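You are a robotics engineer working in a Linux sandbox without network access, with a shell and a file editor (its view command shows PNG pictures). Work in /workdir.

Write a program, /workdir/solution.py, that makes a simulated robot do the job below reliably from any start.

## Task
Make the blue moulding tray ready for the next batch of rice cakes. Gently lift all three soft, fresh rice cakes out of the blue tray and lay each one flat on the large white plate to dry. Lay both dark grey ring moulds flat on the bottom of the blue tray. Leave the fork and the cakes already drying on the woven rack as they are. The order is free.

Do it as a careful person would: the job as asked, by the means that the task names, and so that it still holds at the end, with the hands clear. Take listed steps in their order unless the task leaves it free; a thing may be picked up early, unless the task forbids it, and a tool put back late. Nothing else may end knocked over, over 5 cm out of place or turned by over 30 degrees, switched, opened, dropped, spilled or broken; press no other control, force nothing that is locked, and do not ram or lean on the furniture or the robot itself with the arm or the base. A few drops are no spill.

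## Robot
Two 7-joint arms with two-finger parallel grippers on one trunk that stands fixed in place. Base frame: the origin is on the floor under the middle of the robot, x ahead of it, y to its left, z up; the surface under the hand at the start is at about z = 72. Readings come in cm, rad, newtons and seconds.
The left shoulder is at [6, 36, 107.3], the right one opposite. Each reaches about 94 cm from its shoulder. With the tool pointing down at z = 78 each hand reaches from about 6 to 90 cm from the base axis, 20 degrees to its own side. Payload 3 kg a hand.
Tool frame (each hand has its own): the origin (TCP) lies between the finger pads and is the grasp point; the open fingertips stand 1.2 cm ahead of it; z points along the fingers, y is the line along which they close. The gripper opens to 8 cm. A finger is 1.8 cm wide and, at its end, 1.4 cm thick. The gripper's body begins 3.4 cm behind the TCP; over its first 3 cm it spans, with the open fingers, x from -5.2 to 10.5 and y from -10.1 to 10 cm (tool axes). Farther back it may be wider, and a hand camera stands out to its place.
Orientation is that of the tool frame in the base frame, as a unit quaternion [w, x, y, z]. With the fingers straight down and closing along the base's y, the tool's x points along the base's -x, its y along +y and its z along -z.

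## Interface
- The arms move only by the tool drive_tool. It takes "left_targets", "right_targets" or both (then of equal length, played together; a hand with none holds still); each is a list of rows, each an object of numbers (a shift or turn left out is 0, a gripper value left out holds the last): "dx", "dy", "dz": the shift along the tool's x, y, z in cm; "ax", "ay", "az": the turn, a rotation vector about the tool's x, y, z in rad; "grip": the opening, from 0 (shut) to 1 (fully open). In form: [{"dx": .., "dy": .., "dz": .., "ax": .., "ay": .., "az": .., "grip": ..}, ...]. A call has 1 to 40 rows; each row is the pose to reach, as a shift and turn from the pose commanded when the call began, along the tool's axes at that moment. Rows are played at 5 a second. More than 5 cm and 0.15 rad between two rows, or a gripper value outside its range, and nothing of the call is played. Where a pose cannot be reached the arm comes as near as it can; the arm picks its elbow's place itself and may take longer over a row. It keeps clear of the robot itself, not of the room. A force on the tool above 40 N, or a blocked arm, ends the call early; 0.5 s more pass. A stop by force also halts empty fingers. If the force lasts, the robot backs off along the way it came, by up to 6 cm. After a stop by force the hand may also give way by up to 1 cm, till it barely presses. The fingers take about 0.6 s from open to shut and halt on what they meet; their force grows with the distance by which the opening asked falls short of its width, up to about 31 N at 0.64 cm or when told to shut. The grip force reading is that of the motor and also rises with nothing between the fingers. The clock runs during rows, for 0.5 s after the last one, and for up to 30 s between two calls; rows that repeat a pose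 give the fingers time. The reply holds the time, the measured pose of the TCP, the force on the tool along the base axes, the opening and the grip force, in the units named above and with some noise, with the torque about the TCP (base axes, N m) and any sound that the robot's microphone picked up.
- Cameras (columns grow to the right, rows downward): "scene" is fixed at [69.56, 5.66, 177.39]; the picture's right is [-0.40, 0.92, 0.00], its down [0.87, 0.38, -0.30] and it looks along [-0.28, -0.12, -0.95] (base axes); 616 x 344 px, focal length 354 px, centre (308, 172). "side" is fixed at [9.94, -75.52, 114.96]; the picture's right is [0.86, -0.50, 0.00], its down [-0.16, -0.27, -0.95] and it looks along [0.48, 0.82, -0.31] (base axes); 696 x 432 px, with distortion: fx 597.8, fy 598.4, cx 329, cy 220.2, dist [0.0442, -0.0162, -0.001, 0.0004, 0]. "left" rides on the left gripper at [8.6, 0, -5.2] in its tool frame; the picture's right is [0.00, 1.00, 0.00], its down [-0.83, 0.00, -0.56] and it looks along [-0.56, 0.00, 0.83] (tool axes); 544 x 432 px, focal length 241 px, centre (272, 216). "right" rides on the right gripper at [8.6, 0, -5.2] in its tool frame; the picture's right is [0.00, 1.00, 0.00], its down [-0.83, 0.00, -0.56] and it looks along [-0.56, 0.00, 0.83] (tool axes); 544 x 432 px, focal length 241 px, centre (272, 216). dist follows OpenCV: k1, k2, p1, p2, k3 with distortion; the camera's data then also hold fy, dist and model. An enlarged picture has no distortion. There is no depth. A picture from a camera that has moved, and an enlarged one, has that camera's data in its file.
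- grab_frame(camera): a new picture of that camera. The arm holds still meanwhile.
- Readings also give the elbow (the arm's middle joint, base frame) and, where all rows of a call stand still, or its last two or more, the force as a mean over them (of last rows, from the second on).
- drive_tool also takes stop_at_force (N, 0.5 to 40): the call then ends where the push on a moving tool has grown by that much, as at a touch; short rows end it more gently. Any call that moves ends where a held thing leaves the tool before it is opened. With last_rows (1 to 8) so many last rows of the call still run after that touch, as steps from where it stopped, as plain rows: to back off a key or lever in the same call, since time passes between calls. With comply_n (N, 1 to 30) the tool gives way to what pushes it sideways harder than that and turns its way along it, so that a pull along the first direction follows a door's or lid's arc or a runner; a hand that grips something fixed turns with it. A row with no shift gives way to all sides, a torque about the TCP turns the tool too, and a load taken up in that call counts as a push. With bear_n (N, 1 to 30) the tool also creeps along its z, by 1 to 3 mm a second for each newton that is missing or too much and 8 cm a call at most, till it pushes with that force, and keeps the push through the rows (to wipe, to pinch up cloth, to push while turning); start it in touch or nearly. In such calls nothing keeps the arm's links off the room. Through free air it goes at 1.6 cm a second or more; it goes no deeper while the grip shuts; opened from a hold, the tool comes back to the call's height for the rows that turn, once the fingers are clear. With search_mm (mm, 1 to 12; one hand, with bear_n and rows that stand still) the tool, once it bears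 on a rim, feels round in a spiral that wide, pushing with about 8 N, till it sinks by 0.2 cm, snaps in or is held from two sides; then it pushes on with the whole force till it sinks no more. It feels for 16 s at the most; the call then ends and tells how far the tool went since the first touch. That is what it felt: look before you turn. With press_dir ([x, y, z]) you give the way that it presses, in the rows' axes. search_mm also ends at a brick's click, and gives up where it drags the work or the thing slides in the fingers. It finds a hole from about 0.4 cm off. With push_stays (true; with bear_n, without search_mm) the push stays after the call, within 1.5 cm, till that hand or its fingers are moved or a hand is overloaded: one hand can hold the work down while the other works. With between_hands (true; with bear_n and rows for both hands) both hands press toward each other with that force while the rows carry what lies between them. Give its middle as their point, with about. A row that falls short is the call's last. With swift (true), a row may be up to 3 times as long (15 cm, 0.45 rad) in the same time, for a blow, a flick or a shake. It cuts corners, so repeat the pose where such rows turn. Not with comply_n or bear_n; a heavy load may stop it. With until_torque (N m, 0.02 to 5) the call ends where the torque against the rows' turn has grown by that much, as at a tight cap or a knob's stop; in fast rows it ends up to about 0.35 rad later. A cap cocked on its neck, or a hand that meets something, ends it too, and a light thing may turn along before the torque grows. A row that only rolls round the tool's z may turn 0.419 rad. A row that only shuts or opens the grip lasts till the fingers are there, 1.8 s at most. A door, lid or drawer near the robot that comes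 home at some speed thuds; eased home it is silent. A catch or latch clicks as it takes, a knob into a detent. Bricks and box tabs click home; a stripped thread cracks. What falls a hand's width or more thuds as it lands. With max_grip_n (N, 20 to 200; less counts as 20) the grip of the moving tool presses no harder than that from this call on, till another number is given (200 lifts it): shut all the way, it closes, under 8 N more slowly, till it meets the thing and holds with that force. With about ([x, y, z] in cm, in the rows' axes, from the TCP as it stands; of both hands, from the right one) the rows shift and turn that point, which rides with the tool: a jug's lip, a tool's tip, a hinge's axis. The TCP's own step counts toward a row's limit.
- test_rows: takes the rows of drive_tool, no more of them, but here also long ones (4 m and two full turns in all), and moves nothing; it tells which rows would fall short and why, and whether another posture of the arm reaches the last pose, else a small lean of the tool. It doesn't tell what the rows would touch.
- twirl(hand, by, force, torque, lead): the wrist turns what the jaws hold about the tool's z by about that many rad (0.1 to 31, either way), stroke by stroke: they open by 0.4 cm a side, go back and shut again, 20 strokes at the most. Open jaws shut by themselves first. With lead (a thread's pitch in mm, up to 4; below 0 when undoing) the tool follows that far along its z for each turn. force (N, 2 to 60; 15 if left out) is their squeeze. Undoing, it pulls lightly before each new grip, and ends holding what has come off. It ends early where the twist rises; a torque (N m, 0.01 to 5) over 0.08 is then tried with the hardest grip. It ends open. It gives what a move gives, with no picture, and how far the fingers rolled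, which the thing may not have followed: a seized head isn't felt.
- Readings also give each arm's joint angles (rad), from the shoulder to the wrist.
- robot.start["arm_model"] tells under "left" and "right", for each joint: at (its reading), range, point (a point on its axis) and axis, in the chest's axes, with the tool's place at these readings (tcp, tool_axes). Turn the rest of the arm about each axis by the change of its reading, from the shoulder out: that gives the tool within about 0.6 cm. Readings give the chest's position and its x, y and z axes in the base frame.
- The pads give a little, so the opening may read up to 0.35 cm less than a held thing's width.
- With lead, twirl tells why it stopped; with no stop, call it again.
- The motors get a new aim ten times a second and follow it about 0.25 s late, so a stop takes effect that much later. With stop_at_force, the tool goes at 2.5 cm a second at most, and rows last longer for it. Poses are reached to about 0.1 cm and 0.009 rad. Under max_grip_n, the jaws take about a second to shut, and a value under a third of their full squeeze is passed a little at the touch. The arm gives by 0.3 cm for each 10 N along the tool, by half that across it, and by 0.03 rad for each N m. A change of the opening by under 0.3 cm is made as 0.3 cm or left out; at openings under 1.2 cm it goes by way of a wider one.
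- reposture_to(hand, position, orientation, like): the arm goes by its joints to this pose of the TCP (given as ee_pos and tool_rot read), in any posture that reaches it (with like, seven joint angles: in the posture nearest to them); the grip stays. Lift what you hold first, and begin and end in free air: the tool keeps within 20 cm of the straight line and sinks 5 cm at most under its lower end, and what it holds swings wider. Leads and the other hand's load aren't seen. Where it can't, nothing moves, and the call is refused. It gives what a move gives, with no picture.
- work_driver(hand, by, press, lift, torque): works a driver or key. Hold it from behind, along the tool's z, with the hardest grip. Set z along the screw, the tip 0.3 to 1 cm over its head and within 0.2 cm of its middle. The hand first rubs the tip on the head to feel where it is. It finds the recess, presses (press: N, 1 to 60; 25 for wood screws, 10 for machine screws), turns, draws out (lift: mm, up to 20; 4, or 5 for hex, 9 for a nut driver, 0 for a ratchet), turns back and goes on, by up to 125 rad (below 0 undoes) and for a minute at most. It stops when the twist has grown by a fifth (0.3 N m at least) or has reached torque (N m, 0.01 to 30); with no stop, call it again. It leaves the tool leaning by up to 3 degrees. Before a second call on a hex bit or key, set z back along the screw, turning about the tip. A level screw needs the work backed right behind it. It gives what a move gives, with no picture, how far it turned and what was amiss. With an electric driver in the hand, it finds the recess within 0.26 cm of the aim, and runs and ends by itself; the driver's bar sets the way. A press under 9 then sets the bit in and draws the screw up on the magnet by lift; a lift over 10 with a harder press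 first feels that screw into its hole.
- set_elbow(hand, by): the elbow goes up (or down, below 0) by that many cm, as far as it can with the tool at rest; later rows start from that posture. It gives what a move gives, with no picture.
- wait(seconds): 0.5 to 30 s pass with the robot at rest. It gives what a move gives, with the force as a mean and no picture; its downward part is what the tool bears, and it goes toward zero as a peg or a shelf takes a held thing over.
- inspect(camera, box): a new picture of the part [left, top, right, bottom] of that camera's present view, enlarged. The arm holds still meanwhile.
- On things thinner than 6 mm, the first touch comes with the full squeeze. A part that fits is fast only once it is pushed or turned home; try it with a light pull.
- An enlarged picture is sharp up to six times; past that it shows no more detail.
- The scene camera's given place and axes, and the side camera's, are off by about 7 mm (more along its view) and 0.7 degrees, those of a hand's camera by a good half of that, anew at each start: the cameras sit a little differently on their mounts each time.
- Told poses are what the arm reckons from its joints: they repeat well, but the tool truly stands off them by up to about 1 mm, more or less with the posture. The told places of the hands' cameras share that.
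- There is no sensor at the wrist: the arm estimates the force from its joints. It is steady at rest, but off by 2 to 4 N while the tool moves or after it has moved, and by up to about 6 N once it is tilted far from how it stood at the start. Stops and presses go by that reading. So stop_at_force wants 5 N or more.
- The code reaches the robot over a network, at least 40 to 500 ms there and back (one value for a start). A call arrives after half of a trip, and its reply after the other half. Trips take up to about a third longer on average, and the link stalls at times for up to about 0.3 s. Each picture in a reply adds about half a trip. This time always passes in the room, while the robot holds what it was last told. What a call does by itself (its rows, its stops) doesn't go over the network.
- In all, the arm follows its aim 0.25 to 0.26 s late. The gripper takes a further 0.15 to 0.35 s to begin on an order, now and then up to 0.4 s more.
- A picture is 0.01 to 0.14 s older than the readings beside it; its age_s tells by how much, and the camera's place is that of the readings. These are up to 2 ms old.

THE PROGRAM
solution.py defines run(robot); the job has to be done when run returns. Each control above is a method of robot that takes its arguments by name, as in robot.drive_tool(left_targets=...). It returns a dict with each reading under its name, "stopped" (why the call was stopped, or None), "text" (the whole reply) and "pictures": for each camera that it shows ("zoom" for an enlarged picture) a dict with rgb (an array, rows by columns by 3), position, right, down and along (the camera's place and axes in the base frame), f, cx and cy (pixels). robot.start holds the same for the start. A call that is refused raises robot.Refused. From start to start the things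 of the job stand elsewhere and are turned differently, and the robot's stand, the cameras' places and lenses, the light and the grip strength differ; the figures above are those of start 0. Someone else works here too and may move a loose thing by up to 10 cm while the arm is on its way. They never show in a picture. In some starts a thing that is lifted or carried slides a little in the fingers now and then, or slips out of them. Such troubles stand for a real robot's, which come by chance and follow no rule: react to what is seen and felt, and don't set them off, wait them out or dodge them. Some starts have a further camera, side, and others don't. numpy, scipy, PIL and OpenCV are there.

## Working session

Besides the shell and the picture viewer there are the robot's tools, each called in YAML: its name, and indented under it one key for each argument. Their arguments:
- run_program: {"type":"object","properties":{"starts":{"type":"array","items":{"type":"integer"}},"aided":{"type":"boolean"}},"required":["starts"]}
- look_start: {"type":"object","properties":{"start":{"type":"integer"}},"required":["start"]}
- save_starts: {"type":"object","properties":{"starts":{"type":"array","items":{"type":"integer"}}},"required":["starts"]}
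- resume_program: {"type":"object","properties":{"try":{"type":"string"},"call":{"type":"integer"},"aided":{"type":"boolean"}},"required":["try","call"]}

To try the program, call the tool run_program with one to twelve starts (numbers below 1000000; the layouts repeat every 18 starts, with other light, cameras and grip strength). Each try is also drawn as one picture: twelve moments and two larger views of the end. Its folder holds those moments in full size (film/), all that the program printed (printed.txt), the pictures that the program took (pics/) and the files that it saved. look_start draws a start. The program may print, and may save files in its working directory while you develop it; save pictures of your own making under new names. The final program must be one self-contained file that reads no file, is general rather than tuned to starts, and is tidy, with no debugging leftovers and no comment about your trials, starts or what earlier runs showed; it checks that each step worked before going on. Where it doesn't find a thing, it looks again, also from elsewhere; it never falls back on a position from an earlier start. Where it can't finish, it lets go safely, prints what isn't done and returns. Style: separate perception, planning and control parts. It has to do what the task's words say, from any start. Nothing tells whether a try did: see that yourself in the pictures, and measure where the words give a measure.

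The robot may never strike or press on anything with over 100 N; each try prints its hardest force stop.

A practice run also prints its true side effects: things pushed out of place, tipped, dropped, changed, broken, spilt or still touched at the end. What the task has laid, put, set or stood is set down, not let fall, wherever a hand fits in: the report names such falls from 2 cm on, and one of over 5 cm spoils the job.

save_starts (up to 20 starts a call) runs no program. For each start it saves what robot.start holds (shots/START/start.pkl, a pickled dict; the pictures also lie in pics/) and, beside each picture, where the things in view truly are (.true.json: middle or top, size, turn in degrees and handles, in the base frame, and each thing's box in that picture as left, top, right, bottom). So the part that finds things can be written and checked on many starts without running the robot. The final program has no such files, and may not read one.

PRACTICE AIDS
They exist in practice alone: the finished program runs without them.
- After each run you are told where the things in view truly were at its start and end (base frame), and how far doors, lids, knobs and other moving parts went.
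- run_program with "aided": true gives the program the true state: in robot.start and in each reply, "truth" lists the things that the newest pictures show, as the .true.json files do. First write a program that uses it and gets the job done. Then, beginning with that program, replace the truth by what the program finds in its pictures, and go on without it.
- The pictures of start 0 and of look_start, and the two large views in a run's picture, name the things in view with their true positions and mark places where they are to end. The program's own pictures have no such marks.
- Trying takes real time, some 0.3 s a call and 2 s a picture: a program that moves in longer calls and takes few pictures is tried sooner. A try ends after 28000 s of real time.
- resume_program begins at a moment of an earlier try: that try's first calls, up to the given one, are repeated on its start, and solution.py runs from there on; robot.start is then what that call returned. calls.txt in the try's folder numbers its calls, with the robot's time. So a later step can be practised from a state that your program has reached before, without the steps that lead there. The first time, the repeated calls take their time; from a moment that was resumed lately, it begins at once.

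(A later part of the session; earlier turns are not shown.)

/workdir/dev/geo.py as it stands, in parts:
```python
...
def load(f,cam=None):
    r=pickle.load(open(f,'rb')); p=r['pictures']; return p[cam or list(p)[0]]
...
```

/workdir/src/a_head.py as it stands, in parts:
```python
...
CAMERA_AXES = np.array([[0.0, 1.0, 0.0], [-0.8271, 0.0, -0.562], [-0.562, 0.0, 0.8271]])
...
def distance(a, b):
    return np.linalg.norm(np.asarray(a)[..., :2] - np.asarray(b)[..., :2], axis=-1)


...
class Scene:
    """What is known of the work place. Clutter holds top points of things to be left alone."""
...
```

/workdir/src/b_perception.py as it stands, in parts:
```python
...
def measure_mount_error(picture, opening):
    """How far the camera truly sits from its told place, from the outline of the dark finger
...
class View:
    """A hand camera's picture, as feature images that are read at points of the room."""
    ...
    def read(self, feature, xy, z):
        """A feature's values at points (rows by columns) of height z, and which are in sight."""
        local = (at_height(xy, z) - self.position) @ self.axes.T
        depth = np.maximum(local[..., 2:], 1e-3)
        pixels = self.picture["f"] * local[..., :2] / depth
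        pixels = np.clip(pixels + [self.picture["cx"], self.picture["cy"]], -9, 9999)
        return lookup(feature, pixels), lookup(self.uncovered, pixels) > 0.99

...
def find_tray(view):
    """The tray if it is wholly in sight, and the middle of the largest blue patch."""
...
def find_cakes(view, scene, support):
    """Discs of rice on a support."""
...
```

```bash
cd /workdir && ls . src dev runs && cat src/a_head.py
```

```text
.:
dev
pics
runs
shots
solution.py
src
start0

dev:
geo.py
lib.py
m.png
m2.png
mont.py
ov.py
ov0.png
ov1.png
ov2.png
t1.py
t2.py
t3.py
t4.py
t5.py
t6.py
t7.py
t8.py
t9.py
tp.py

runs:
002_start0
003_start0
004_start0
005_start19
005_start20
005_start21
005_start23
005_start25
005_start26
005_start27
005_start29
005_start30
005_start31
005_start34
005_start35

src:
a_head.py
b_perception.py
"""Move the three fresh rice cakes from the blue tray to the white plate, then lay the two
ring moulds in the tray.

Lengths are in cm, angles in rad, places in the robot's base frame. The parts are:
perception (pictures to things), planning (things to hand poses), control (hand poses to
robot calls) and the job, which surveys, moves one thing and surveys again till all is done.
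"""
from dataclasses import dataclass, field
from itertools import combinations, product
from typing import Optional

import cv2
import numpy as np
from scipy.optimize import minimize
from scipy.spatial.transform import Rotation

# The things of the job.
RACK_Z = 72.0
CAKES, RINGS = 3, 2
CAKE_RADIUS, CAKE_MIDDLE, CAKE_HEIGHT = 2.5, 0.8, 1.8
RING_RADIUS, RING_WALL, RING_HEIGHT = 2.95, 0.35, 1.2
PLATE_RADIUS, PLATE_WELL, PLATE_RIM_Z = 13.4, 6.7, 74.7
PLATE_PROFILE = ([0.0, PLATE_WELL, 8.8, PLATE_RADIUS], [-1.85, -1.85, -0.4, 0.0])
TRAY_HALF, TRAY_CORNER = np.array([18.3, 14.1]), 3.0
TRAY_FLOOR_Z, TRAY_RIM_Z, TRAY_EDGE_Z = 72.3, 77.2, 76.8
TRAY_RIM_WIDTH, TRAY_WALL_INSET = 1.3, 3.3

# The hand, in its tool frame.
FULL_OPENING = 8.0
FINGER_TIP, FINGER_HALF_WIDTH = 1.2, 0.9
CAMERA_PLACE = np.array([8.645, 0.0, -5.22])
CAMERA_AXES = np.array([[0.0, 1.0, 0.0], [-0.8271, 0.0, -0.562], [-0.562, 0.0, 0.8271]])


def unit(angle):
    return np.stack([np.cos(angle), np.sin(angle)], -1)


def circle(count):
    return unit(np.arange(count) * 2 * np.pi / count)


def at_height(xy, z):
    xy = np.asarray(xy, float)
    return np.concatenate([xy, np.broadcast_to(z, xy.shape[:-1])[..., None]], -1)


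def distance(a, b):
    return np.linalg.norm(np.asarray(a)[..., :2] - np.asarray(b)[..., :2], axis=-1)


@dataclass
class Tray:
    xy: np.ndarray
    yaw: float

    @property
    def axes(self):
        return np.array([unit(self.yaw), unit(self.yaw + np.pi / 2)])

    def inset(self, xy):
        """How far points lie inside the tray's outer edge (below 0: outside)."""
        beyond = np.abs((np.asarray(xy) - self.xy) @ self.axes.T) - (TRAY_HALF - TRAY_CORNER)
        return (TRAY_CORNER - np.linalg.norm(np.maximum(beyond, 0), axis=-1)
                - np.minimum(beyond.max(-1), 0))

    def height(self, xy):
        return np.interp(self.inset(xy), [TRAY_RIM_WIDTH, TRAY_WALL_INSET],
                         [TRAY_RIM_Z, TRAY_FLOOR_Z])

    def straight_edges(self):
        """Points along the four straight outer edges, and their outward normals."""
        points, normals = [], []
        for axis, sign in product((0, 1), (1, -1)):
            length = TRAY_HALF[1 - axis] - TRAY_CORNER
            for along in np.arange(-length, length, 0.7):
                normals.append(sign * self.axes[axis])
                points.append(self.xy + normals[-1] * TRAY_HALF[axis]
                              + along * self.axes[1 - axis])
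        return np.array(points), np.array(normals)


@dataclass
class Plate:
    xy: np.ndarray
    rim_z: float = PLATE_RIM_Z

    def inset(self, xy):
        return PLATE_RADIUS - distance(xy, self.xy)

    def height(self, xy):
        return self.rim_z + np.interp(distance(xy, self.xy), *PLATE_PROFILE)


@dataclass(eq=False)
class Thing:
    """A cake or a ring. Its support is "tray", "plate" or "rack"; ground is the height there."""
    kind: str
    support: str
    xy: np.ndarray
    ground: float
    widths: tuple = (0.0, 0.0)

    @property
    def radius(self):
        return CAKE_RADIUS if self.kind == "cake" else RING_RADIUS

    @property
    def top(self):
        return self.ground + (CAKE_HEIGHT if self.kind == "cake" else RING_HEIGHT)

    @property
    def middle(self):
        return self.ground + (CAKE_MIDDLE if self.kind == "cake" else RING_HEIGHT / 2)


@dataclass
class Scene:
    """What is known of the work place. Clutter holds top points of things to be left alone."""
    tray: Optional[Tray] = None
    plate: Optional[Plate] = None
    things: list = field(default_factory=list)
    clutter: dict = field(default_factory=dict)

    def of_kind(self, kind, support=None):
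        return [t for t in self.things if t.kind == kind and support in (None, t.support)]

    def ground(self, support, xy):
        if support == "rack":
            return RACK_Z
        return float((self.tray if support == "tray" else self.plate).height(xy))
```

```bash
cd /workdir && cat src/b_perception.py
```

```text
# ---------------------------------------------------------------------------- perception

def grid(centre, half, step):
    ticks = np.arange(-half, half + step / 2, step)
    return np.stack(np.meshgrid(centre[0] + ticks, centre[1] + ticks, indexing="ij"), -1)


def blur(image, sigma):
    return cv2.GaussianBlur(image.astype(np.float32), (0, 0), sigma)


def lookup(image, pixels):
    """Interpolated values of an image at pixel places given in an array of rows by columns."""
    return cv2.remap(image, (pixels - 0.5).astype(np.float32), None, cv2.INTER_LINEAR)


def tool_pixels(picture, points, mount_error):
    """Where points of the tool frame show in a hand camera's picture."""
    local = (points - CAMERA_PLACE - mount_error) @ CAMERA_AXES.T
    return picture["f"] * local[..., :2] / local[..., 2:] + [picture["cx"], picture["cy"]]


def measure_mount_error(picture, opening):
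    """How far the camera truly sits from its told place, from the outline of the dark finger
    pads. Gives the shift in the tool frame and the quality of the match."""
    inner, outer = opening / 2 + 0.05, opening / 2 + 0.94
    shoulder, front, back, low, high = opening / 2 + 0.82, 0.88, -0.82, 0.93, -0.59
    edges = np.array([[(front, outer, low), (front, outer, high)],
                      [(front, shoulder, high), (back, shoulder, high)],
                      [(front, inner, low), (front, outer, low)],
                      [(back, shoulder, high), (back, inner, high)]])
    edges = np.concatenate([edges, edges * [1, -1, 1]])
    pads = np.repeat([[front, opening / 2 + 0.5, high], [front, -opening / 2 - 0.5, high]], 4, 0)
    ends = tool_pixels(picture, edges, 0)
    normals = (ends[:, 1] - ends[:, 0])[:, ::-1] * [-1, 1]
    normals /= np.linalg.norm(normals, axis=1, keepdims=True)
    normals *= np.sign(((ends[:, 0] - tool_pixels(picture, pads, 0)) * normals).sum(1))[:, None]
    shares = np.linspace(0.12, 0.88, 10)[:, None]
    points = (edges[:, :1] + shares * (edges[:, 1:] - edges[:, :1])).reshape(-1, 3)
    normals = np.repeat(normals, len(shares), 0)
    light = np.log(blur(picture["rgb"].max(2), 0.8) + 10)

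    def match(shifts, gap, gain):
        pixels = tool_pixels(picture, points, shifts[:, None])
        rise = lookup(light, pixels + gap * normals) - lookup(light, pixels - gap * normals)
        return np.tanh(gain * rise).mean(1)

    ticks = np.arange(-1.4, 1.41, 0.1)
    shifts = np.array(list(product(ticks, ticks, ticks)))
    rough = shifts[np.argmax(match(shifts, 2.5, 2.0))]
    fine = minimize(lambda shift: -match(shift[None], 1.2, 0.7)[0], rough, method="Nelder-Mead",
                    options={"initial_simplex": rough + 0.04 * np.eye(4, 3), "xatol": 0.003})
    return fine.x, -fine.fun


class View:
    """A hand camera's picture, as feature images that are read at points of the room."""

    def __init__(self, picture, mount_error, opening, holding=False):
        self.picture, self.mount_error = picture, mount_error
        self.axes = np.array([picture["right"], picture["down"], picture["along"]], float)
        self.position = picture["position"] + (CAMERA_AXES @ mount_error) @ self.axes
        red, green, blue = np.moveaxis(np.log(blur(picture["rgb"], 1.0) + 12), 2, 0)
        self.light = np.log(blur(picture["rgb"].mean(2), 0.6) + 12)
        self.blue = np.minimum(green, blue) - red - 3 * np.maximum(green - blue - 0.08, 0)
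        self.green = green - np.maximum(red, blue)
        self.cool = blue - red
        self.white = np.minimum(np.minimum(red, green), blue)
        self.uncovered = self._uncovered(opening, holding)

    def _uncovered(self, opening, holding):
        """The part of the picture that neither the hand nor its load hides."""
        mask = np.ones(self.light.shape, np.float32)
        mask[int(0.915 * len(mask)):] = 0
        levels = [(1.3, 1.1, -0.2, 1.7), (-0.8, 1.1, -0.2, 1.8), (-3.5, 1.5, 0.6, 3.2)]
        solids = [[(x * half, side * (opening / 2 + y), z)
                   for z, half, *span in pair for x in (1, -1) for y in span]
                  for side in (1, -1) for pair in (levels[:2], levels[1:])]
        if holding:
            solids.append(np.concatenate([at_height(3.3 * circle(16), z) for z in (-0.7, 2.0)]))
        for solid in solids:
            pixels = tool_pixels(self.picture, np.array(solid), self.mount_error)
            cv2.fillConvexPoly(mask, cv2.convexHull(np.round(pixels).astype(np.int32)), 0)
        return mask

    def read(self, feature, xy, z):
        """A feature's values at points (rows by columns) of height z, and which are in sight."""
        local = (at_height(xy, z) - self.position) @ self.axes.T
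        depth = np.maximum(local[..., 2:], 1e-3)
        pixels = self.picture["f"] * local[..., :2] / depth
        pixels = np.clip(pixels + [self.picture["cx"], self.picture["cy"]], -9, 9999)
        return lookup(feature, pixels), lookup(self.uncovered, pixels) > 0.99

    def sees(self, xy, z, radius):
        return self.read(self.light, (xy + radius * circle(16))[None], z)[1].all()

    def slant(self, xy, z):
        """Sideways run of the line of sight for each cm of height."""
        return (xy - self.position[:2]) / (self.position[2] - z)

    def footprint(self, half, step):
        """A grid over the piece of the work top that the camera looks at."""
        ahead = self.axes[2] - 0.2 * self.axes[1]
        return grid((self.position + ahead * (RACK_Z - self.position[2]) / ahead[2])[:2], half, step)

    def grain(self, xy, z):
        """Feature image of rice-grain texture at the scale that it has at this place."""
        scale = self.picture["f"] / ((at_height(xy, z) - self.position) @ self.axes[2])
        return blur(np.abs(self.light - blur(self.light, 0.2 * scale)), 0.18 * scale)


def edge_offsets(view, feature, points, normals, z, reach, least):
    """Where the feature falls most steeply along each normal, and whether it falls by least.
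    Also tells which of these lines are in sight."""
    steps = np.linspace(-reach, reach, 41)
    values, seen = view.read(feature, points[:, None] + steps[:, None] * normals[:, None], z)
    values = cv2.blur(values, (3, 1))
    fall = np.maximum(values[:, :-4] - values[:, 4:], 0)
    near_peak = np.abs(np.arange(fall.shape[1]) - fall.argmax(1)[:, None]) <= 3
    weights = fall ** 2 * near_peak + 1e-12
    offsets = (weights * steps[2:-2]).sum(1) / weights.sum(1)
    seen = seen.all(1)
    return offsets, seen & (fall.max(1) > least), seen


def robust_solve(terms, offsets, found, tolerance, stiffness=0.01):
    """Least squares that ignores stray offsets. Gives the solution and the rows that agree."""
    weights = found.astype(float)
    damping = np.diag(np.broadcast_to(stiffness, terms.shape[1]))
    for scale in (8, 4, 2, 1.4, 1, 1):
        solution = np.linalg.solve(terms.T * weights @ terms + damping, terms.T * weights @ offsets)
        misses = offsets - terms @ solution
        weights = found / (1 + (misses / (scale * tolerance)) ** 2) ** 2
    return solution, found & (np.abs(misses) < 2 * tolerance)


def shifted(values, radius, count, step):
    """Copies of a map that hold the values found at this radius, one for each direction."""
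    return np.array([np.roll(values, tuple(-np.round(radius * way / step).astype(int)), (0, 1))
                     for way in circle(count)])


def peaks(score, xy, least, spacing):
    """Places of the highest scores, best first, at least a spacing apart."""
    score, places = score.copy(), []
    while score.max() > least:
        places.append(xy[np.unravel_index(score.argmax(), score.shape)])
        score[distance(xy, places[-1]) < spacing] = least
    return places


def track_tray(view, tray, reach=1.5):
    """The tray's pose refined on its edges, or None if the edges in sight are not there."""
    for span in (reach, 0.8):
        points, normals = tray.straight_edges()
        offsets, found, seen = edge_offsets(view, view.blue, points, normals, TRAY_EDGE_Z, span, 0.05)
        arms = points - tray.xy
        turn = (arms[:, 0] * normals[:, 1] - arms[:, 1] * normals[:, 0]) / 10
        terms = np.column_stack([normals, turn, np.ones(len(turn))])
        change, agree = robust_solve(terms, offsets, found, 0.15, [0.5, 0.5, 0.5, 5.0])
        if agree.sum() < max(0.6 * seen.sum(), 8):
            return None
        tray = Tray(tray.xy + change[:2], tray.yaw + change[2] / 10)
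    return tray


def find_tray(view):
    """The tray if it is wholly in sight, and the middle of the largest blue patch."""
    step = 0.3
    xy = view.footprint(50, step)
    blue, seen = view.read(view.blue, xy, TRAY_EDGE_Z)
    mask = cv2.morphologyEx(((blue > 0.3) & seen).astype(np.uint8), cv2.MORPH_OPEN, np.ones((3, 3)))
    count, labels, stats, _ = cv2.connectedComponentsWithStats(mask)
    if count < 2 or stats[1:, cv2.CC_STAT_AREA].max() * step ** 2 < 60:
        return None, None
    patch = xy[labels == 1 + stats[1:, cv2.CC_STAT_AREA].argmax()].astype(np.float32)
    centre, size, degrees = cv2.minAreaRect(patch)
    if np.abs(np.sort(size)[::-1] - 2 * TRAY_HALF).max() > 2.5:
        return None, np.array(centre)
    yaw = np.radians(degrees + 90 * (size[1] > size[0]))
    return track_tray(view, Tray(np.array(centre), yaw)), np.array(centre)


def track_plate(view, plate, reach=1.5):
    """The plate refined on its outline, whose apparent size gives the rim's height; or None."""
    normals = circle(96)
    for span in (reach, 0.8, 0.6):
        points = plate.xy + PLATE_RADIUS * normals
        offsets, found, seen = edge_offsets(view, view.white, points, normals, plate.rim_z, span, 0.06)
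        rise = (view.slant(points, plate.rim_z) * normals).sum(1)
        offsets = offsets + rise * (plate.rim_z - PLATE_RIM_Z)
        change, agree = robust_solve(np.column_stack([normals, rise]), offsets, found, 0.15,
                                     [0.1, 0.1, 0.5])
        if agree.sum() < max(0.6 * seen.sum(), 24) or abs(change[2]) > 1.5:
            return None
        plate = Plate(plate.xy + change[:2], PLATE_RIM_Z + change[2])
    return plate


def find_plate(view):
    """The plate: a disc of the right size that is whiter than what lies round it."""
    step = 0.5
    xy = view.footprint(60, step)
    white, seen = view.read(view.white, xy, PLATE_RIM_Z)
    seen[:28], seen[-28:], seen[:, :28], seen[:, -28:] = False, False, False, False
    inner, outer = (shifted(white, PLATE_RADIUS + d, 48, step) for d in (-0.9, 0.9))
    both = np.logical_and(*(shifted(seen, PLATE_RADIUS + d, 48, step) for d in (-0.9, 0.9)))
    score = (np.tanh((inner - outer) / 0.3) * both).sum(0) / np.maximum(both.sum(0), 22)
    for place in peaks(score, xy, 0.5, 4)[:3]:
        plate = track_plate(view, Plate(place))
        if plate:
            return plate
    return None


def support_map(view, scene, support, step):
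    """A grid over a support, the height of its ground, and the cells that show that support."""
    if support == "rack":
        xy, ground = view.footprint(min(50, 1.6 * (view.position[2] - RACK_Z)), step), RACK_Z
    else:
        holder = scene.tray if support == "tray" else scene.plate
        xy, ground = grid(holder.xy, 22, step), scene.ground(support, holder.xy)
    slant = view.slant(xy, ground + 0.7)
    in_tray = in_plate = np.full(xy.shape[:2], -np.inf)
    if scene.tray:
        in_tray = scene.tray.inset(xy - slant * (TRAY_EDGE_Z - ground - 0.7))
    if scene.plate:
        in_plate = scene.plate.inset(xy - slant * (scene.plate.rim_z - ground - 0.7))
    shows = {"tray": in_tray > 0.7, "plate": (in_plate > 0.6) & (in_tray < 0),
             "rack": (in_tray < -0.3) & (in_plate < -0.3)}[support]
    return xy, ground, shows


def cake_feature(view, support, place, z):
    """The feature in which rice stands out from this support, and by how much it does."""
    if support == "tray":
        return -view.blue, 0.3
    if support == "plate":
        return np.log(view.grain(place, z) + 0.004), 0.9
    return blur(view.white + 2 * view.cool, 1.5), 0.3


def rice_mask(view, scene, support, step):
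    """A grid over a support and the cells that stand out from it as rice does."""
    xy, ground, shows = support_map(view, scene, support, step)
    feature, contrast = cake_feature(view, support, xy.mean((0, 1)), ground)
    values, seen = view.read(feature, xy, ground + CAKE_MIDDLE)
    shows = shows & seen
    if not shows.any():
        return xy, shows
    return xy, shows & (values > np.percentile(values[shows], 35) + contrast)


def refine(view, scene, thing):
    """A thing measured anew on its outline, or None if the outline is not there."""
    normals = circle(48)
    if thing.kind == "cake":
        feature, contrast = cake_feature(view, thing.support, thing.xy, thing.middle)
        half_height, least = 0.35, 0.12 * contrast
    else:
        feature, contrast = ring_feature(view, thing.support)
        half_height, least = RING_HEIGHT / 2, 0.4 * contrast
    oval = unit(2 * np.arctan2(normals[:, 1], normals[:, 0]))
    terms = np.column_stack([normals, np.ones(len(normals)), oval])
    xy = thing.xy
    for span in (1.0, 0.7, 0.7):
        smear = half_height * np.abs(normals @ view.slant(xy, thing.middle))
        points = xy + (thing.radius + smear)[:, None] * normals
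        offsets, found, _ = edge_offsets(view, feature, points, normals, thing.middle, span, least)
        change, agree = robust_solve(terms, offsets, found, 0.18, [0.1, 0.1, 0.3, 2.0, 2.0])
        xy = xy + change[:2]
    if agree.mean() < 0.45:
        return None
    mean, spread = thing.radius + change[2], np.hypot(*change[3:])
    return Thing(thing.kind, thing.support, xy, scene.ground(thing.support, xy),
                 (2 * (mean - spread), 2 * (mean + spread)))


def find_cakes(view, scene, support):
    """Discs of rice on a support."""
    step = 0.15
    xy, mask = rice_mask(view, scene, support, step)
    mask = (blur(mask, 0.25 / step) > 0.5).astype(np.uint8)
    depth = step * cv2.distanceTransform(mask, cv2.DIST_L2, 5)
    cakes = []
    for place in peaks(np.where(depth < 4.5, blur(depth, 2), 0), xy, 1.4, 3.6):
        cake = refine(view, scene, Thing("cake", support, place, scene.ground(support, place)))
        if cake and all(distance(cake.xy, other.xy) > 2 for other in cakes):
            cakes.append(cake)
    return cakes


def ring_feature(view, support):
    """The feature in which a ring stands out from this support, and by how much at least."""
    return {"tray": (-view.blue, 0.12), "plate": (-view.white, 0.3), "rack": (view.cool, 0.05)}[support]


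def find_rings(view, scene, support):
    """Grey circles that differ from the support both inside and outside."""
    step = 0.2
    xy, ground, shows = support_map(view, scene, support, step)
    feature, contrast = ring_feature(view, support)
    values, seen = view.read(feature, xy, ground + RING_HEIGHT / 2)
    values, shows = blur(values, 0.6), shows & seen
    radius = RING_RADIUS - RING_WALL / 2
    wall, inner, outer = (shifted(values, radius + d, 20, step) for d in (0, -1.1, 1.1))
    standing_out = np.where(shifted(shows, radius, 20, step), wall - np.maximum(inner, outer), 0)
    score = np.sort(standing_out, axis=0)[5:12].mean(0)
    rings = [refine(view, scene, Thing("ring", support, place, scene.ground(support, place)))
             for place in peaks(score, xy, contrast, 4)]
    return [ring for ring in rings if ring]


def find_things(view, scene, kind, support):
    return (find_cakes if kind == "cake" else find_rings)(view, scene, support)


def find_clutter(view, scene, support):
    """Top points of what must be left alone: the fork in the tray; drying cakes and the green
    tray on the rack."""
    step = 0.25
    if support == "tray":
        xy, ground, shows = support_map(view, scene, support, step)
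        blue, seen = view.read(view.blue, xy, ground + 0.6)
        floor = cv2.morphologyEx(blue, cv2.MORPH_CLOSE, np.ones((17, 17)))
        mask, top = shows & seen & (blue < 0.75 * floor), ground + 1.4
    else:
        xy, mask = rice_mask(view, scene, support, step)
        mask, top = blur(mask, 0.4 / step) > 0.6, RACK_Z + 1.6
    for thing in scene.things:
        mask &= distance(xy, thing.xy) > thing.radius + 0.6
    _, labels, stats, _ = cv2.connectedComponentsWithStats(mask.astype(np.uint8))
    mask &= stats[labels, cv2.CC_STAT_AREA] * step ** 2 > 1.2
    return at_height(xy[mask], top)
```

```bash
cd /workdir && cat dev/tp.py dev/lib.py dev/geo.py solution.py
```

```text
import sys,glob,time; sys.path.insert(0,'dev')
import geo,pickle,numpy as np
src=open('src/a_head.py').read()+open('src/b_perception.py').read(); exec(src)
np.set_printoptions(precision=2,suppress=True,linewidth=200)
err={}
def cmp(tag,found,truth,extra=''):
    if not len(found): print('   none',tag); return
    for f in found:
        if not truth: print('   FALSE',tag,f); continue
        d=min((f-np.array(t[:2]) for t in truth),key=np.linalg.norm)
        if np.linalg.norm(d)>1: print('   FAR',tag,f,d)
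        else: err.setdefault(tag,[]).append(d)
for d in sorted(glob.glob('runs/005_start*')):
    R={n:pickle.load(open(f'{d}/{n}.pkl','rb')) for n in ('rfar','rnear','rcake','rplate','lfar','lring0','lring1','lnear')}
    P={n:list(r['pictures'].values())[0] for n,r in R.items()}
    me={h:measure_mount_error(P[h+'far'],8.) for h in 'rl'}
    V={n:View(p,me[n[0]][0],8.) for n,p in P.items()}
    T=lambda n,name:[t.get('centre',t.get('top')) for t in R[n]['truth'] if t['name']==name]
    print(d,me['r'][0],me['l'][0],round(me['r'][1],2),round(me['l'][1],2))
    sc=Scene(); t0=time.time()
    for n in ('lnear','rnear'):
        sc.tray,h=find_tray(V[n]); cmp('tray'+n[1:],[sc.tray.xy] if sc.tray else [],T(n,'blue tray'))
    for n in ('lfar','rplate','rfar'):
        pl=find_plate(V[n]); cmp('plate'+n[1:],[pl.xy] if pl else [],T(n,'dinner plate'))
        if pl: sc.plate=pl; err.setdefault('platez'+n[1:],[]).append([pl.rim_z-1.25-T(n,'dinner plate')[0][2]])
    if not sc.tray: continue
    for n in ('rnear','rcake','lnear'):
        c=find_cakes(V[n],sc,'tray'); cmp('cake'+n[1:],[x.xy for x in c],T(n,'fresh rice cake')); err.setdefault('cakew'+n[1:],[]).extend([x.widths for x in c])
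        if len(c)!=3: print('   cakes',n,len(c))
        if find_rings(V[n],sc,'tray'): print('   FALSE ring in tray')
    for n in ('rfar','lfar','lring0','lring1'):
        c=find_rings(V[n],sc,'rack'); cmp('ring'+n[1:],[x.xy for x in c],T('lfar','ring mould')); err.setdefault('ringw'+n[1:],[]).extend([x.widths for x in c])
        if len(c)!=2 and 'far' in n: print('   rings',n,len(c))
    if find_cakes(V['rfar'],sc,'plate') or find_rings(V['rfar'],sc,'plate'): print('   FALSE on plate')
    t=track_tray(V['rcake'],sc.tray); cmp('traytrack',[t.xy] if t else [],T('rcake','blue tray'))
print(time.time()-t0)
for k,v in err.items(): v=np.array(v); print(k,len(v),'mean',v.mean(0),'sd',v.std(0),'max',np.abs(v).max(0))
import numpy as np, pickle, json, time
from scipy.spatial.transform import Rotation as Rot
def q2R(q): return Rot.from_quat([q[1],q[2],q[3],q[0]]).as_matrix()
def R2q(R):
    x,y,z,w=Rot.from_matrix(R).as_quat(); return [w,x,y,z]
DOWN=np.diag([-1.,1.,-1.])
def down(yaw=0.,tilt=0.):
    return Rot.from_euler('z',yaw).as_matrix()@Rot.from_euler('y',-tilt).as_matrix()@DOWN
class Arm:
    def __init__(s,robot,hand,st):
        s.r=robot; s.h=hand; s.last=st
    @property
    def p(s): return np.array(s.last[s.h+'_ee_pos'],float)
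    @property
    def R(s): return q2R(s.last[s.h+'_tool_rot'])
    def rows(s,p,R,step=4.5,grip=None):
        d=s.R.T@(np.array(p)-s.p); rv=Rot.from_matrix(s.R.T@R).as_rotvec()
        n=max(1,int(np.ceil(np.linalg.norm(d)/step)),int(np.ceil(np.linalg.norm(rv)/.13)))
        out=[]
        for i in range(1,n+1):
            t=i/n; r=dict(zip(('dx','dy','dz','ax','ay','az'),map(float,[*(d*t),*(rv*t)])))
            if grip is not None: r['grip']=grip
            out.append(r)
        return out
    def go(s,p,R=None,step=4.5,grip=None,**kw):
        R=s.R if R is None else R
        rows=s.rows(p,R,step,grip)
        while len(rows)>40:
            s.last=s.r.drive_tool(**{s.h+'_targets':rows[:40]},**kw); rows=s.rows(p,R,step,grip)
        s.last=s.r.drive_tool(**{s.h+'_targets':rows},**kw)
        if s.last['stopped']: print('stopped',s.last['stopped'])
        return s.last
    def grip(s,w,n=1,**kw):
        s.last=s.r.drive_tool(**{s.h+'_targets':[{'grip':w/8.}]*n},**kw); return s.last
    def rep(s,tag=''):
        l=s.last; h=s.h
        print(tag,'t',l['clock'],'p',l[h+'_ee_pos'],'F',l[h+'_contact_force'],'w',l[h+'_width'],'ff',l[h+'_finger_force'],l['stopped'])
def keep(name,rep):
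    pickle.dump(rep,open(name+'.pkl','wb'))
import pickle, numpy as np, cv2, json
def load(f,cam=None):
    r=pickle.load(open(f,'rb')); p=r['pictures']; return p[cam or list(p)[0]]
def loadpng(f):
    d=json.load(open(f[:-4]+'.json')); d={k:(np.array(v) if isinstance(v,list) else v) for k,v in d.items()}
    d['rgb']=cv2.imread(f)[:,:,::-1].copy(); return d
def proj(p,X):
    X=np.asarray(X,float)-p['position']; z=X@p['along']
    return np.stack([p['cx']+p['f']*(X@p['right'])/z,p['cy']+p.get('fy',p['f'])*(X@p['down'])/z],-1)
def back(p,uv,z):
    uv=np.asarray(uv,float); d=p['along']+((uv[...,0:1]-p['cx'])/p['f'])*p['right']+((uv[...,1:2]-p['cy'])/p.get('fy',p['f']))*p['down']
    return p['position']+d*((z-p['position'][2])/d[...,2:3])
def ortho(p,x0,x1,y0,y1,z,res=.1):
    xs=np.arange(x0,x1,res); ys=np.arange(y0,y1,res)
    X,Y=np.meshgrid(xs,ys,indexing='ij'); P=np.stack([X,Y,np.full_like(X,z)],-1)
    uv=proj(p,P).astype(np.float32)-.5
    return cv2.remap(p['rgb'],uv[...,0],uv[...,1],cv2.INTER_LINEAR)
import numpy as np, pickle, json, time
from scipy.spatial.transform import Rotation as Rot
def q2R(q): return Rot.from_quat([q[1],q[2],q[3],q[0]]).as_matrix()
def R2q(R):
    x,y,z,w=Rot.from_matrix(R).as_quat(); return [w,x,y,z]
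DOWN=np.diag([-1.,1.,-1.])
def down(yaw=0.,tilt=0.):
    return Rot.from_euler('z',yaw).as_matrix()@Rot.from_euler('y',-tilt).as_matrix()@DOWN
class Arm:
    def __init__(s,robot,hand,st):
        s.r=robot; s.h=hand; s.last=st
    @property
    def p(s): return np.array(s.last[s.h+'_ee_pos'],float)
    @property
    def R(s): return q2R(s.last[s.h+'_tool_rot'])
    def rows(s,p,R,step=4.5,grip=None):
        d=s.R.T@(np.array(p)-s.p); rv=Rot.from_matrix(s.R.T@R).as_rotvec()
        n=max(1,int(np.ceil(np.linalg.norm(d)/step)),int(np.ceil(np.linalg.norm(rv)/.13)))
        out=[]
        for i in range(1,n+1):
            t=i/n; r=dict(zip(('dx','dy','dz','ax','ay','az'),map(float,[*(d*t),*(rv*t)])))
            if grip is not None: r['grip']=grip
            out.append(r)
        return out
    def go(s,p,R=None,step=4.5,grip=None,**kw):
        R=s.R if R is None else R
        rows=s.rows(p,R,step,grip)
        while len(rows)>40:
            s.last=s.r.drive_tool(**{s.h+'_targets':rows[:40]},**kw); rows=s.rows(p,R,step,grip)
        s.last=s.r.drive_tool(**{s.h+'_targets':rows},**kw)
        if s.last['stopped']: print('stopped',s.last['stopped'])
        return s.last
    def grip(s,w,n=1,**kw):
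        s.last=s.r.drive_tool(**{s.h+'_targets':[{'grip':w/8.}]*n},**kw); return s.last
    def rep(s,tag=''):
        l=s.last; h=s.h
        print(tag,'t',l['clock'],'p',l[h+'_ee_pos'],'F',l[h+'_contact_force'],'w',l[h+'_width'],'ff',l[h+'_finger_force'],l['stopped'])
def keep(name,rep):
    pickle.dump(rep,open(name+'.pkl','wb'))
CAM=np.array([8.6,0,-5.2])
def things(rep,n): return [t for t in rep['truth'] if t['name']==n]
def run(robot):
    st=robot.start
    a=Arm(robot,'right',st); l=Arm(robot,'left',st)
    def look(arm,c,tilt,name):
        R=down(0,tilt); arm.go(np.array(c)-R@CAM,R); r=robot.grab_frame(camera=arm.h); keep(name,r); return r
    l.go([45,45,105])
    r=look(a,[55,-5,112],-.1,'rfar'); plate=things(r,'dinner plate')[0]['centre']
    r=look(a,[35,-5,112],-.35,'rnear'); cakes=things(r,'fresh rice cake')
    c=cakes[0]['centre']; a.go([c[0],c[1],82],down(0)); keep('rcake',robot.grab_frame(camera='right'))
    a.go([min(plate[0]-3,78),plate[1],82],down(0)); keep('rplate',robot.grab_frame(camera='right'))
    a.go([45,-45,105]); l.last=a.last
    r=look(l,[55,5,112],-.1,'lfar'); rings=things(r,'ring mould')
    for k,t in enumerate(rings):
        c=t['centre']; l.go([c[0],c[1],82-3*k],down(.8*k)); keep('lring%d'%k,robot.grab_frame(camera='left')); l.go([c[0],c[1],85])
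    r=look(l,[35,-3,112],-.35,'lnear')
```

```bash
cd /workdir && python3 dev/tp.py; cat shots/0/pics/*scene.true.json 2>/dev/null | head -80; ls shots/0 shots/0/pics
```

```text
runs/005_start19 [ 0.2   0.03 -0.18] [-0.48  0.36  0.63] 0.48 0.49
runs/005_start20 [-0.07 -0.33 -0.53] [ 0.04  0.41 -0.21] 0.4 0.51
   FAR ringfar [97.22 52.88] [25.42 39.38]
   rings lfar 3
runs/005_start21 [-0.27  0.07  0.09] [ 0.29 -0.03 -0.73] 0.46 0.49
runs/005_start23 [0.32 0.05 0.21] [-0.22 -0.03  0.22] 0.43 0.43
   FAR traytrack [41.01 -8.74] [1.31 0.26]
runs/005_start25 [ 0.11 -0.02 -0.04] [-0.2   0.08  0.23] 0.52 0.52
   FAR ringfar [85.67 41.05] [13.87 30.45]
   rings lfar 3
runs/005_start26 [-0.52 -0.06  0.07] [-0.21  0.26 -0.04] 0.51 0.5
   FAR ringfar [97.31 53.69] [22.41 38.49]
   rings lfar 3
   none traytrack
runs/005_start27 [-0.68 -0.2   0.26] [ 0.33 -0.18 -0.35] 0.51 0.55
   FAR ringfar [85.74 50.65] [10.74 31.35]
   rings lfar 3
runs/005_start29 [-0.11 -0.43 -0.01] [ 0.27 -0.28 -0.18] 0.56 0.37
runs/005_start30 [-0.1   0.25 -0.55] [ 0.26  0.06 -1.01] 0.47 0.5
runs/005_start31 [ 0.26  0.17 -0.04] [ 0.17 -0.2   0.14] 0.45 0.47
   none traytrack
runs/005_start34 [ 0.37 -0.12 -0.31] [-0.6   0.31  0.76] 0.49 0.46
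runs/005_start35 [ 0.54  0.14 -0.22] [-0.7   0.52  0.66] 0.37 0.45
0.3951592445373535
traynear 24 mean [ 0.02 -0.04] sd [0.14 0.23] max [0.35 0.41]
platefar 24 mean [-0.27  0.18] sd [0.17 0.23] max [0.6  0.63]
platezfar 24 mean [0.72] sd [0.23] max [1.1]
plateplate 12 mean [0.05 0.  ] sd [0.21 0.08] max [0.46 0.18]
platezplate 12 mean [0.31] sd [0.16] max [0.59]
cakenear 72 mean [-0.06 -0.04] sd [0.18 0.21] max [0.47 0.6 ]
cakewnear 72 mean [5.35 5.53] sd [0.1  0.11] max [5.55 5.77]
cakecake 36 mean [-0.02 -0.03] sd [0.22 0.11] max [0.46 0.36]
cakewcake 36 mean [5.29 5.46] sd [0.08 0.11] max [5.54 5.67]
ringfar 48 mean [0.08 0.07] sd [0.21 0.25] max [0.59 0.57]
ringwfar 52 mean [5.87 6.1 ] sd [0.2  0.17] max [6.11 6.92]
ringring0 21 mean [ 0.28 -0.04] sd [0.22 0.08] max [0.79 0.27]
ringwring0 21 mean [5.72 6.  ] sd [0.13 0.12] max [5.97 6.19]
ringring1 14 mean [0.18 0.14] sd [0.12 0.09] max [0.42 0.27]
ringwring1 14 mean [5.86 6.04] sd [0.13 0.11] max [6.02 6.37]
traytrack 9 mean [ 0.81 -0.09] sd [0.14 0.14] max [0.95 0.35]
{"time_s": 0.0, "things": [{"name": "fresh rice cake", "centre": [33.3, -3.2, 73.0], "corners": [[35.0, -1.2, 72.6], [31.8, -1.0, 72.9], [31.1, -4.2, 72.6], [34.8, -5.2, 72.9]], "top_z": 74.0, "box": [317, 151, 334, 168]}, {"name": "dinner plate", "centre": [65.2, -6.1, 73.2], "size": [27.0, 26.6, 2.5], "yaw": -171.0, "tilt": 0, "foot_top_z": [72.0, 74.5], "box": [225, 205, 322, 304]}, {"name": "fresh rice cake", "centre": [39.4, -5.2, 73.0], "corners": [[41.7, -6.5, 72.8], [40.1, -2.9, 72.4], [36.9, -4.9, 72.7], [38.2, -7.3, 72.8]], "top_z": 74.1, "box": [303, 165, 321, 183]}, {"name": "fresh rice cake", "centre": [38.7, 5.1, 73.0], "corners": [[41.2, 5.0, 72.7], [37.7, 7.6, 73.2], [36.1, 5.0, 72.8], [38.5, 2.6, 73.3]], "top_z": 74.1, "box": [335, 175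, 354, 193]}, {"name": "ring mould", "centre": [57.8, 18.1, 72.6], "size": [6.0, 5.8, 1.2], "yaw": 65.0, "tilt": 0, "foot_top_z": [72.0, 73.2], "box": [352, 252, 374, 273]}, {"name": "blue tray", "top": [33.8, 2.1, 72.3], "size": [29.9, 21.7], "yaw": -89.0}, {"name": "ring mould", "centre": [69.0, 18.6, 72.6], "size": [6.0, 5.8, 1.2], "yaw": -34.0, "tilt": 0, "foot_top_z": [72.0, 73.2], "box": [340, 291, 362, 314]}, {"name": "drying rice cake", "centre": [55.6, 34.0, 72.7], "size": [5.6, 5.4, 1.4], "yaw": -154.0, "tilt": 0, "foot_top_z": [72.0, 73.4], "box": [409, 267, 430, 289]}, {"name": "drying rice cake", "centre": [55.7, 28.1, 72.7], "size": [5.6, 5.4, 1.4], "yaw": 67.0, "tilt": 0, "foot_top_z": [72.0, 73.4], "box": [389, 259, 409, 280]}, {"name": "drying rice cake", "centre": [49.4, 29.3, 72.7], "size": [5.6, 5.4, 1.4], "yaw": -82.0, "tilt": 0, "foot_top_z": [72.0, 73.4], "box": [400, 240, 416, 261]}, {"name": "drying rice cake", "centre": [49.2, 35.1, 72.7], "size": [5.4, 5.3, 1.4], "yaw": 144.0, "tilt": 0, "foot_top_z": [72.0, 73.4]}, {"name": "drying rice cake", "centre": [62.1, 34.2, 72.7], "size": [5.2, 5.0, 1.5], "yaw": -110.0, "tilt": 0, "foot_top_z": [72.0, 73.5], "box": [402, 291, 423, 311]}, {"name": "drying rice cake", "centre": [62.0, 28.6, 72.7], "size": [5.5, 5.4, 1.4], "yaw": 154.0, "tilt": 0, "foot_top_z": [72.0, 73.4], "box": [383, 281, 404, 304]}, {"name": "drying rice cake", "centre": [55.3, 40.2, 72.7], "size": [5.6, 5.4, 1.4], "yaw": -164.0, "tilt": 0, "foot_top_z": [72.0, 73.4], "box": [430, 275, 451, 297]}, {"name": "drying rice cake", "centre": [49.0, 41.0, 72.7], "size": [5.5, 5.4, 1.5], "yaw": -48.0, "tilt": 0, "foot_top_z": [72.0, 73.5]}, {"name": "drying rice cake", "centre": [43.5, 30.5, 72.8], "size": [5.6, 5.4, 1.5], "yaw": 43.0, "tilt":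 0, "foot_top_z": [72.0, 73.5], "box": [409, 223, 430, 238]}]}shots/0:
pics
start.pkl

shots/0/pics:
000_left.json
000_left.png
000_left.true.json
000_right.json
000_right.png
000_right.true.json
000_scene.json
000_scene.png
000_scene.true.json
000_side.json
000_side.png
000_side.true.json
```

View /workdir/start0/pics/000_scene.png

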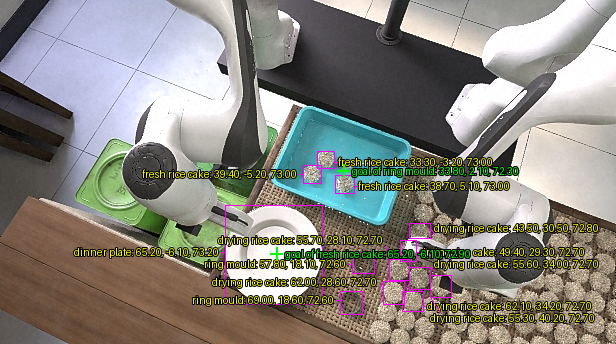

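```bash
cd /workdir && cat > dev/tq.py <<'EOF'
import sys,glob,time; sys.path.insert(0,'dev')
import geo,pickle,numpy as np
src=open('src/a_head.py').read()+open('src/b_perception.py').read(); exec(src)
np.set_printoptions(precision=2,suppress=True,linewidth=200)
for d in sorted(glob.glob('runs/005_start*')):
    R={n:pickle.load(open(f'{d}/{n}.pkl','rb')) for n in ('rfar','rnear','rcake','rplate','lfar','lring0','lring1','lnear')}
    P={n:list(r['pictures'].values())[0] for n,r in R.items()}
    me={h:measure_mount_error(P[h+'far'],8.) for h in 'rl'}
    T=lambda n,name:[t.get('centre',t.get('top')) for t in R[n]['truth'] if t['name']==name]
    out=[]
    for m in (me['r'][0],np.zeros(3)):
        sc=Scene(); sc.tray,_=find_tray(View(P['rnear'],m,8.))
        c=find_cakes(View(P['rcake'],m,8.),sc,'tray'); t=T('rcake','fresh rice cake')
        tc=np.array(T('rnear','fresh rice cake')[0])
        f=min(c,key=lambda k:distance(k.xy,tc)); out.append(f.xy-tc[:2])
        es=[min((x.xy-np.array(q[:2]) for q in t),key=np.linalg.norm) for x in c]
        out.append(np.mean(es,0))
    print(d[-7:],'f',round(P['rcake']['f'],1),me['r'][0],'cam',CAMERA_AXES@me['r'][0],'err corr',out[0],out[1],'raw',out[2],out[3],'z',tc[2],T('rnear','blue tray')[0][2])
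EOF
python3 dev/tq.py
```

```text
start19 f 240.6 [ 0.2   0.03 -0.18] cam [ 0.03 -0.06 -0.26] err corr [0.03 0.11] [-0.08  0.05] raw [0.11 0.08] [-0.04 -0.01] z 73.0 72.3
start20 f 240.6 [-0.07 -0.33 -0.53] cam [-0.33  0.36 -0.4 ] err corr [ 0.  -0.1] [-0.02 -0.08] raw [-0.38  0.22] [-0.27  0.32] z 73.1 72.5
start21 f 240.6 [-0.27  0.07  0.09] cam [0.07 0.17 0.23] err corr [-0.06  0.  ] [-0.18 -0.06] raw [-0.28 -0.07] [-0.37 -0.12] z 73.0 72.3
start23 f 240.6 [0.32 0.05 0.21] cam [ 0.05 -0.38 -0.01] err corr [ 0.22 -0.06] [0.21 0.03] raw [ 0.68 -0.11] [ 0.61 -0.05] z 73.1 72.4
start25 f 240.6 [ 0.11 -0.02 -0.04] cam [-0.02 -0.06 -0.09] err corr [-0.07  0.01] [-0.15 -0.16] raw [0.01 0.03] [-0.08 -0.14] z 73.0 72.3
start26 f 240.6 [-0.52 -0.06  0.07] cam [-0.06  0.39  0.35] err corr [0.25 0.03] [0.24 0.05] raw [-0.23  0.09] [-0.23  0.09] z 73.1 72.4
start27 f 240.6 [-0.68 -0.2   0.26] cam [-0.2   0.42  0.6 ] err corr [0.08 0.11] [-0.    0.03] raw [-0.45  0.31] [-0.47  0.28] z 73.0 72.3
start29 f 240.6 [-0.11 -0.43 -0.01] cam [-0.43  0.09  0.05] err corr [-0.19  0.07] [-0.26 -0.07] raw [-0.3  0.5] [-0.37  0.36] z 73.0 72.3
start30 f 240.6 [-0.1   0.25 -0.55] cam [ 0.25  0.39 -0.4 ] err corr [-0.15 -0.  ] [-0.04  0.03] raw [-0.56 -0.24] [-0.32 -0.13] z 73.0 72.3
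start31 f 240.6 [ 0.26  0.17 -0.04] cam [ 0.17 -0.19 -0.18] err corr [0.36 0.01] [ 0.37 -0.01] raw [ 0.6  -0.16] [ 0.6  -0.16] z 73.3 72.5
start34 f 240.6 [ 0.37 -0.12 -0.31] cam [-0.12 -0.13 -0.47] err corr [-0.07 -0.07] [-0.18 -0.16] raw [0.11 0.05] [-0.08 -0.08] z 73.0 72.3
start35 f 240.6 [ 0.54  0.14 -0.22] cam [ 0.14 -0.33 -0.48] err corr [-0.04  0.11] [-0.13 -0.01] raw [ 0.35 -0.03] [ 0.22 -0.18] z 73.0 72.3
```

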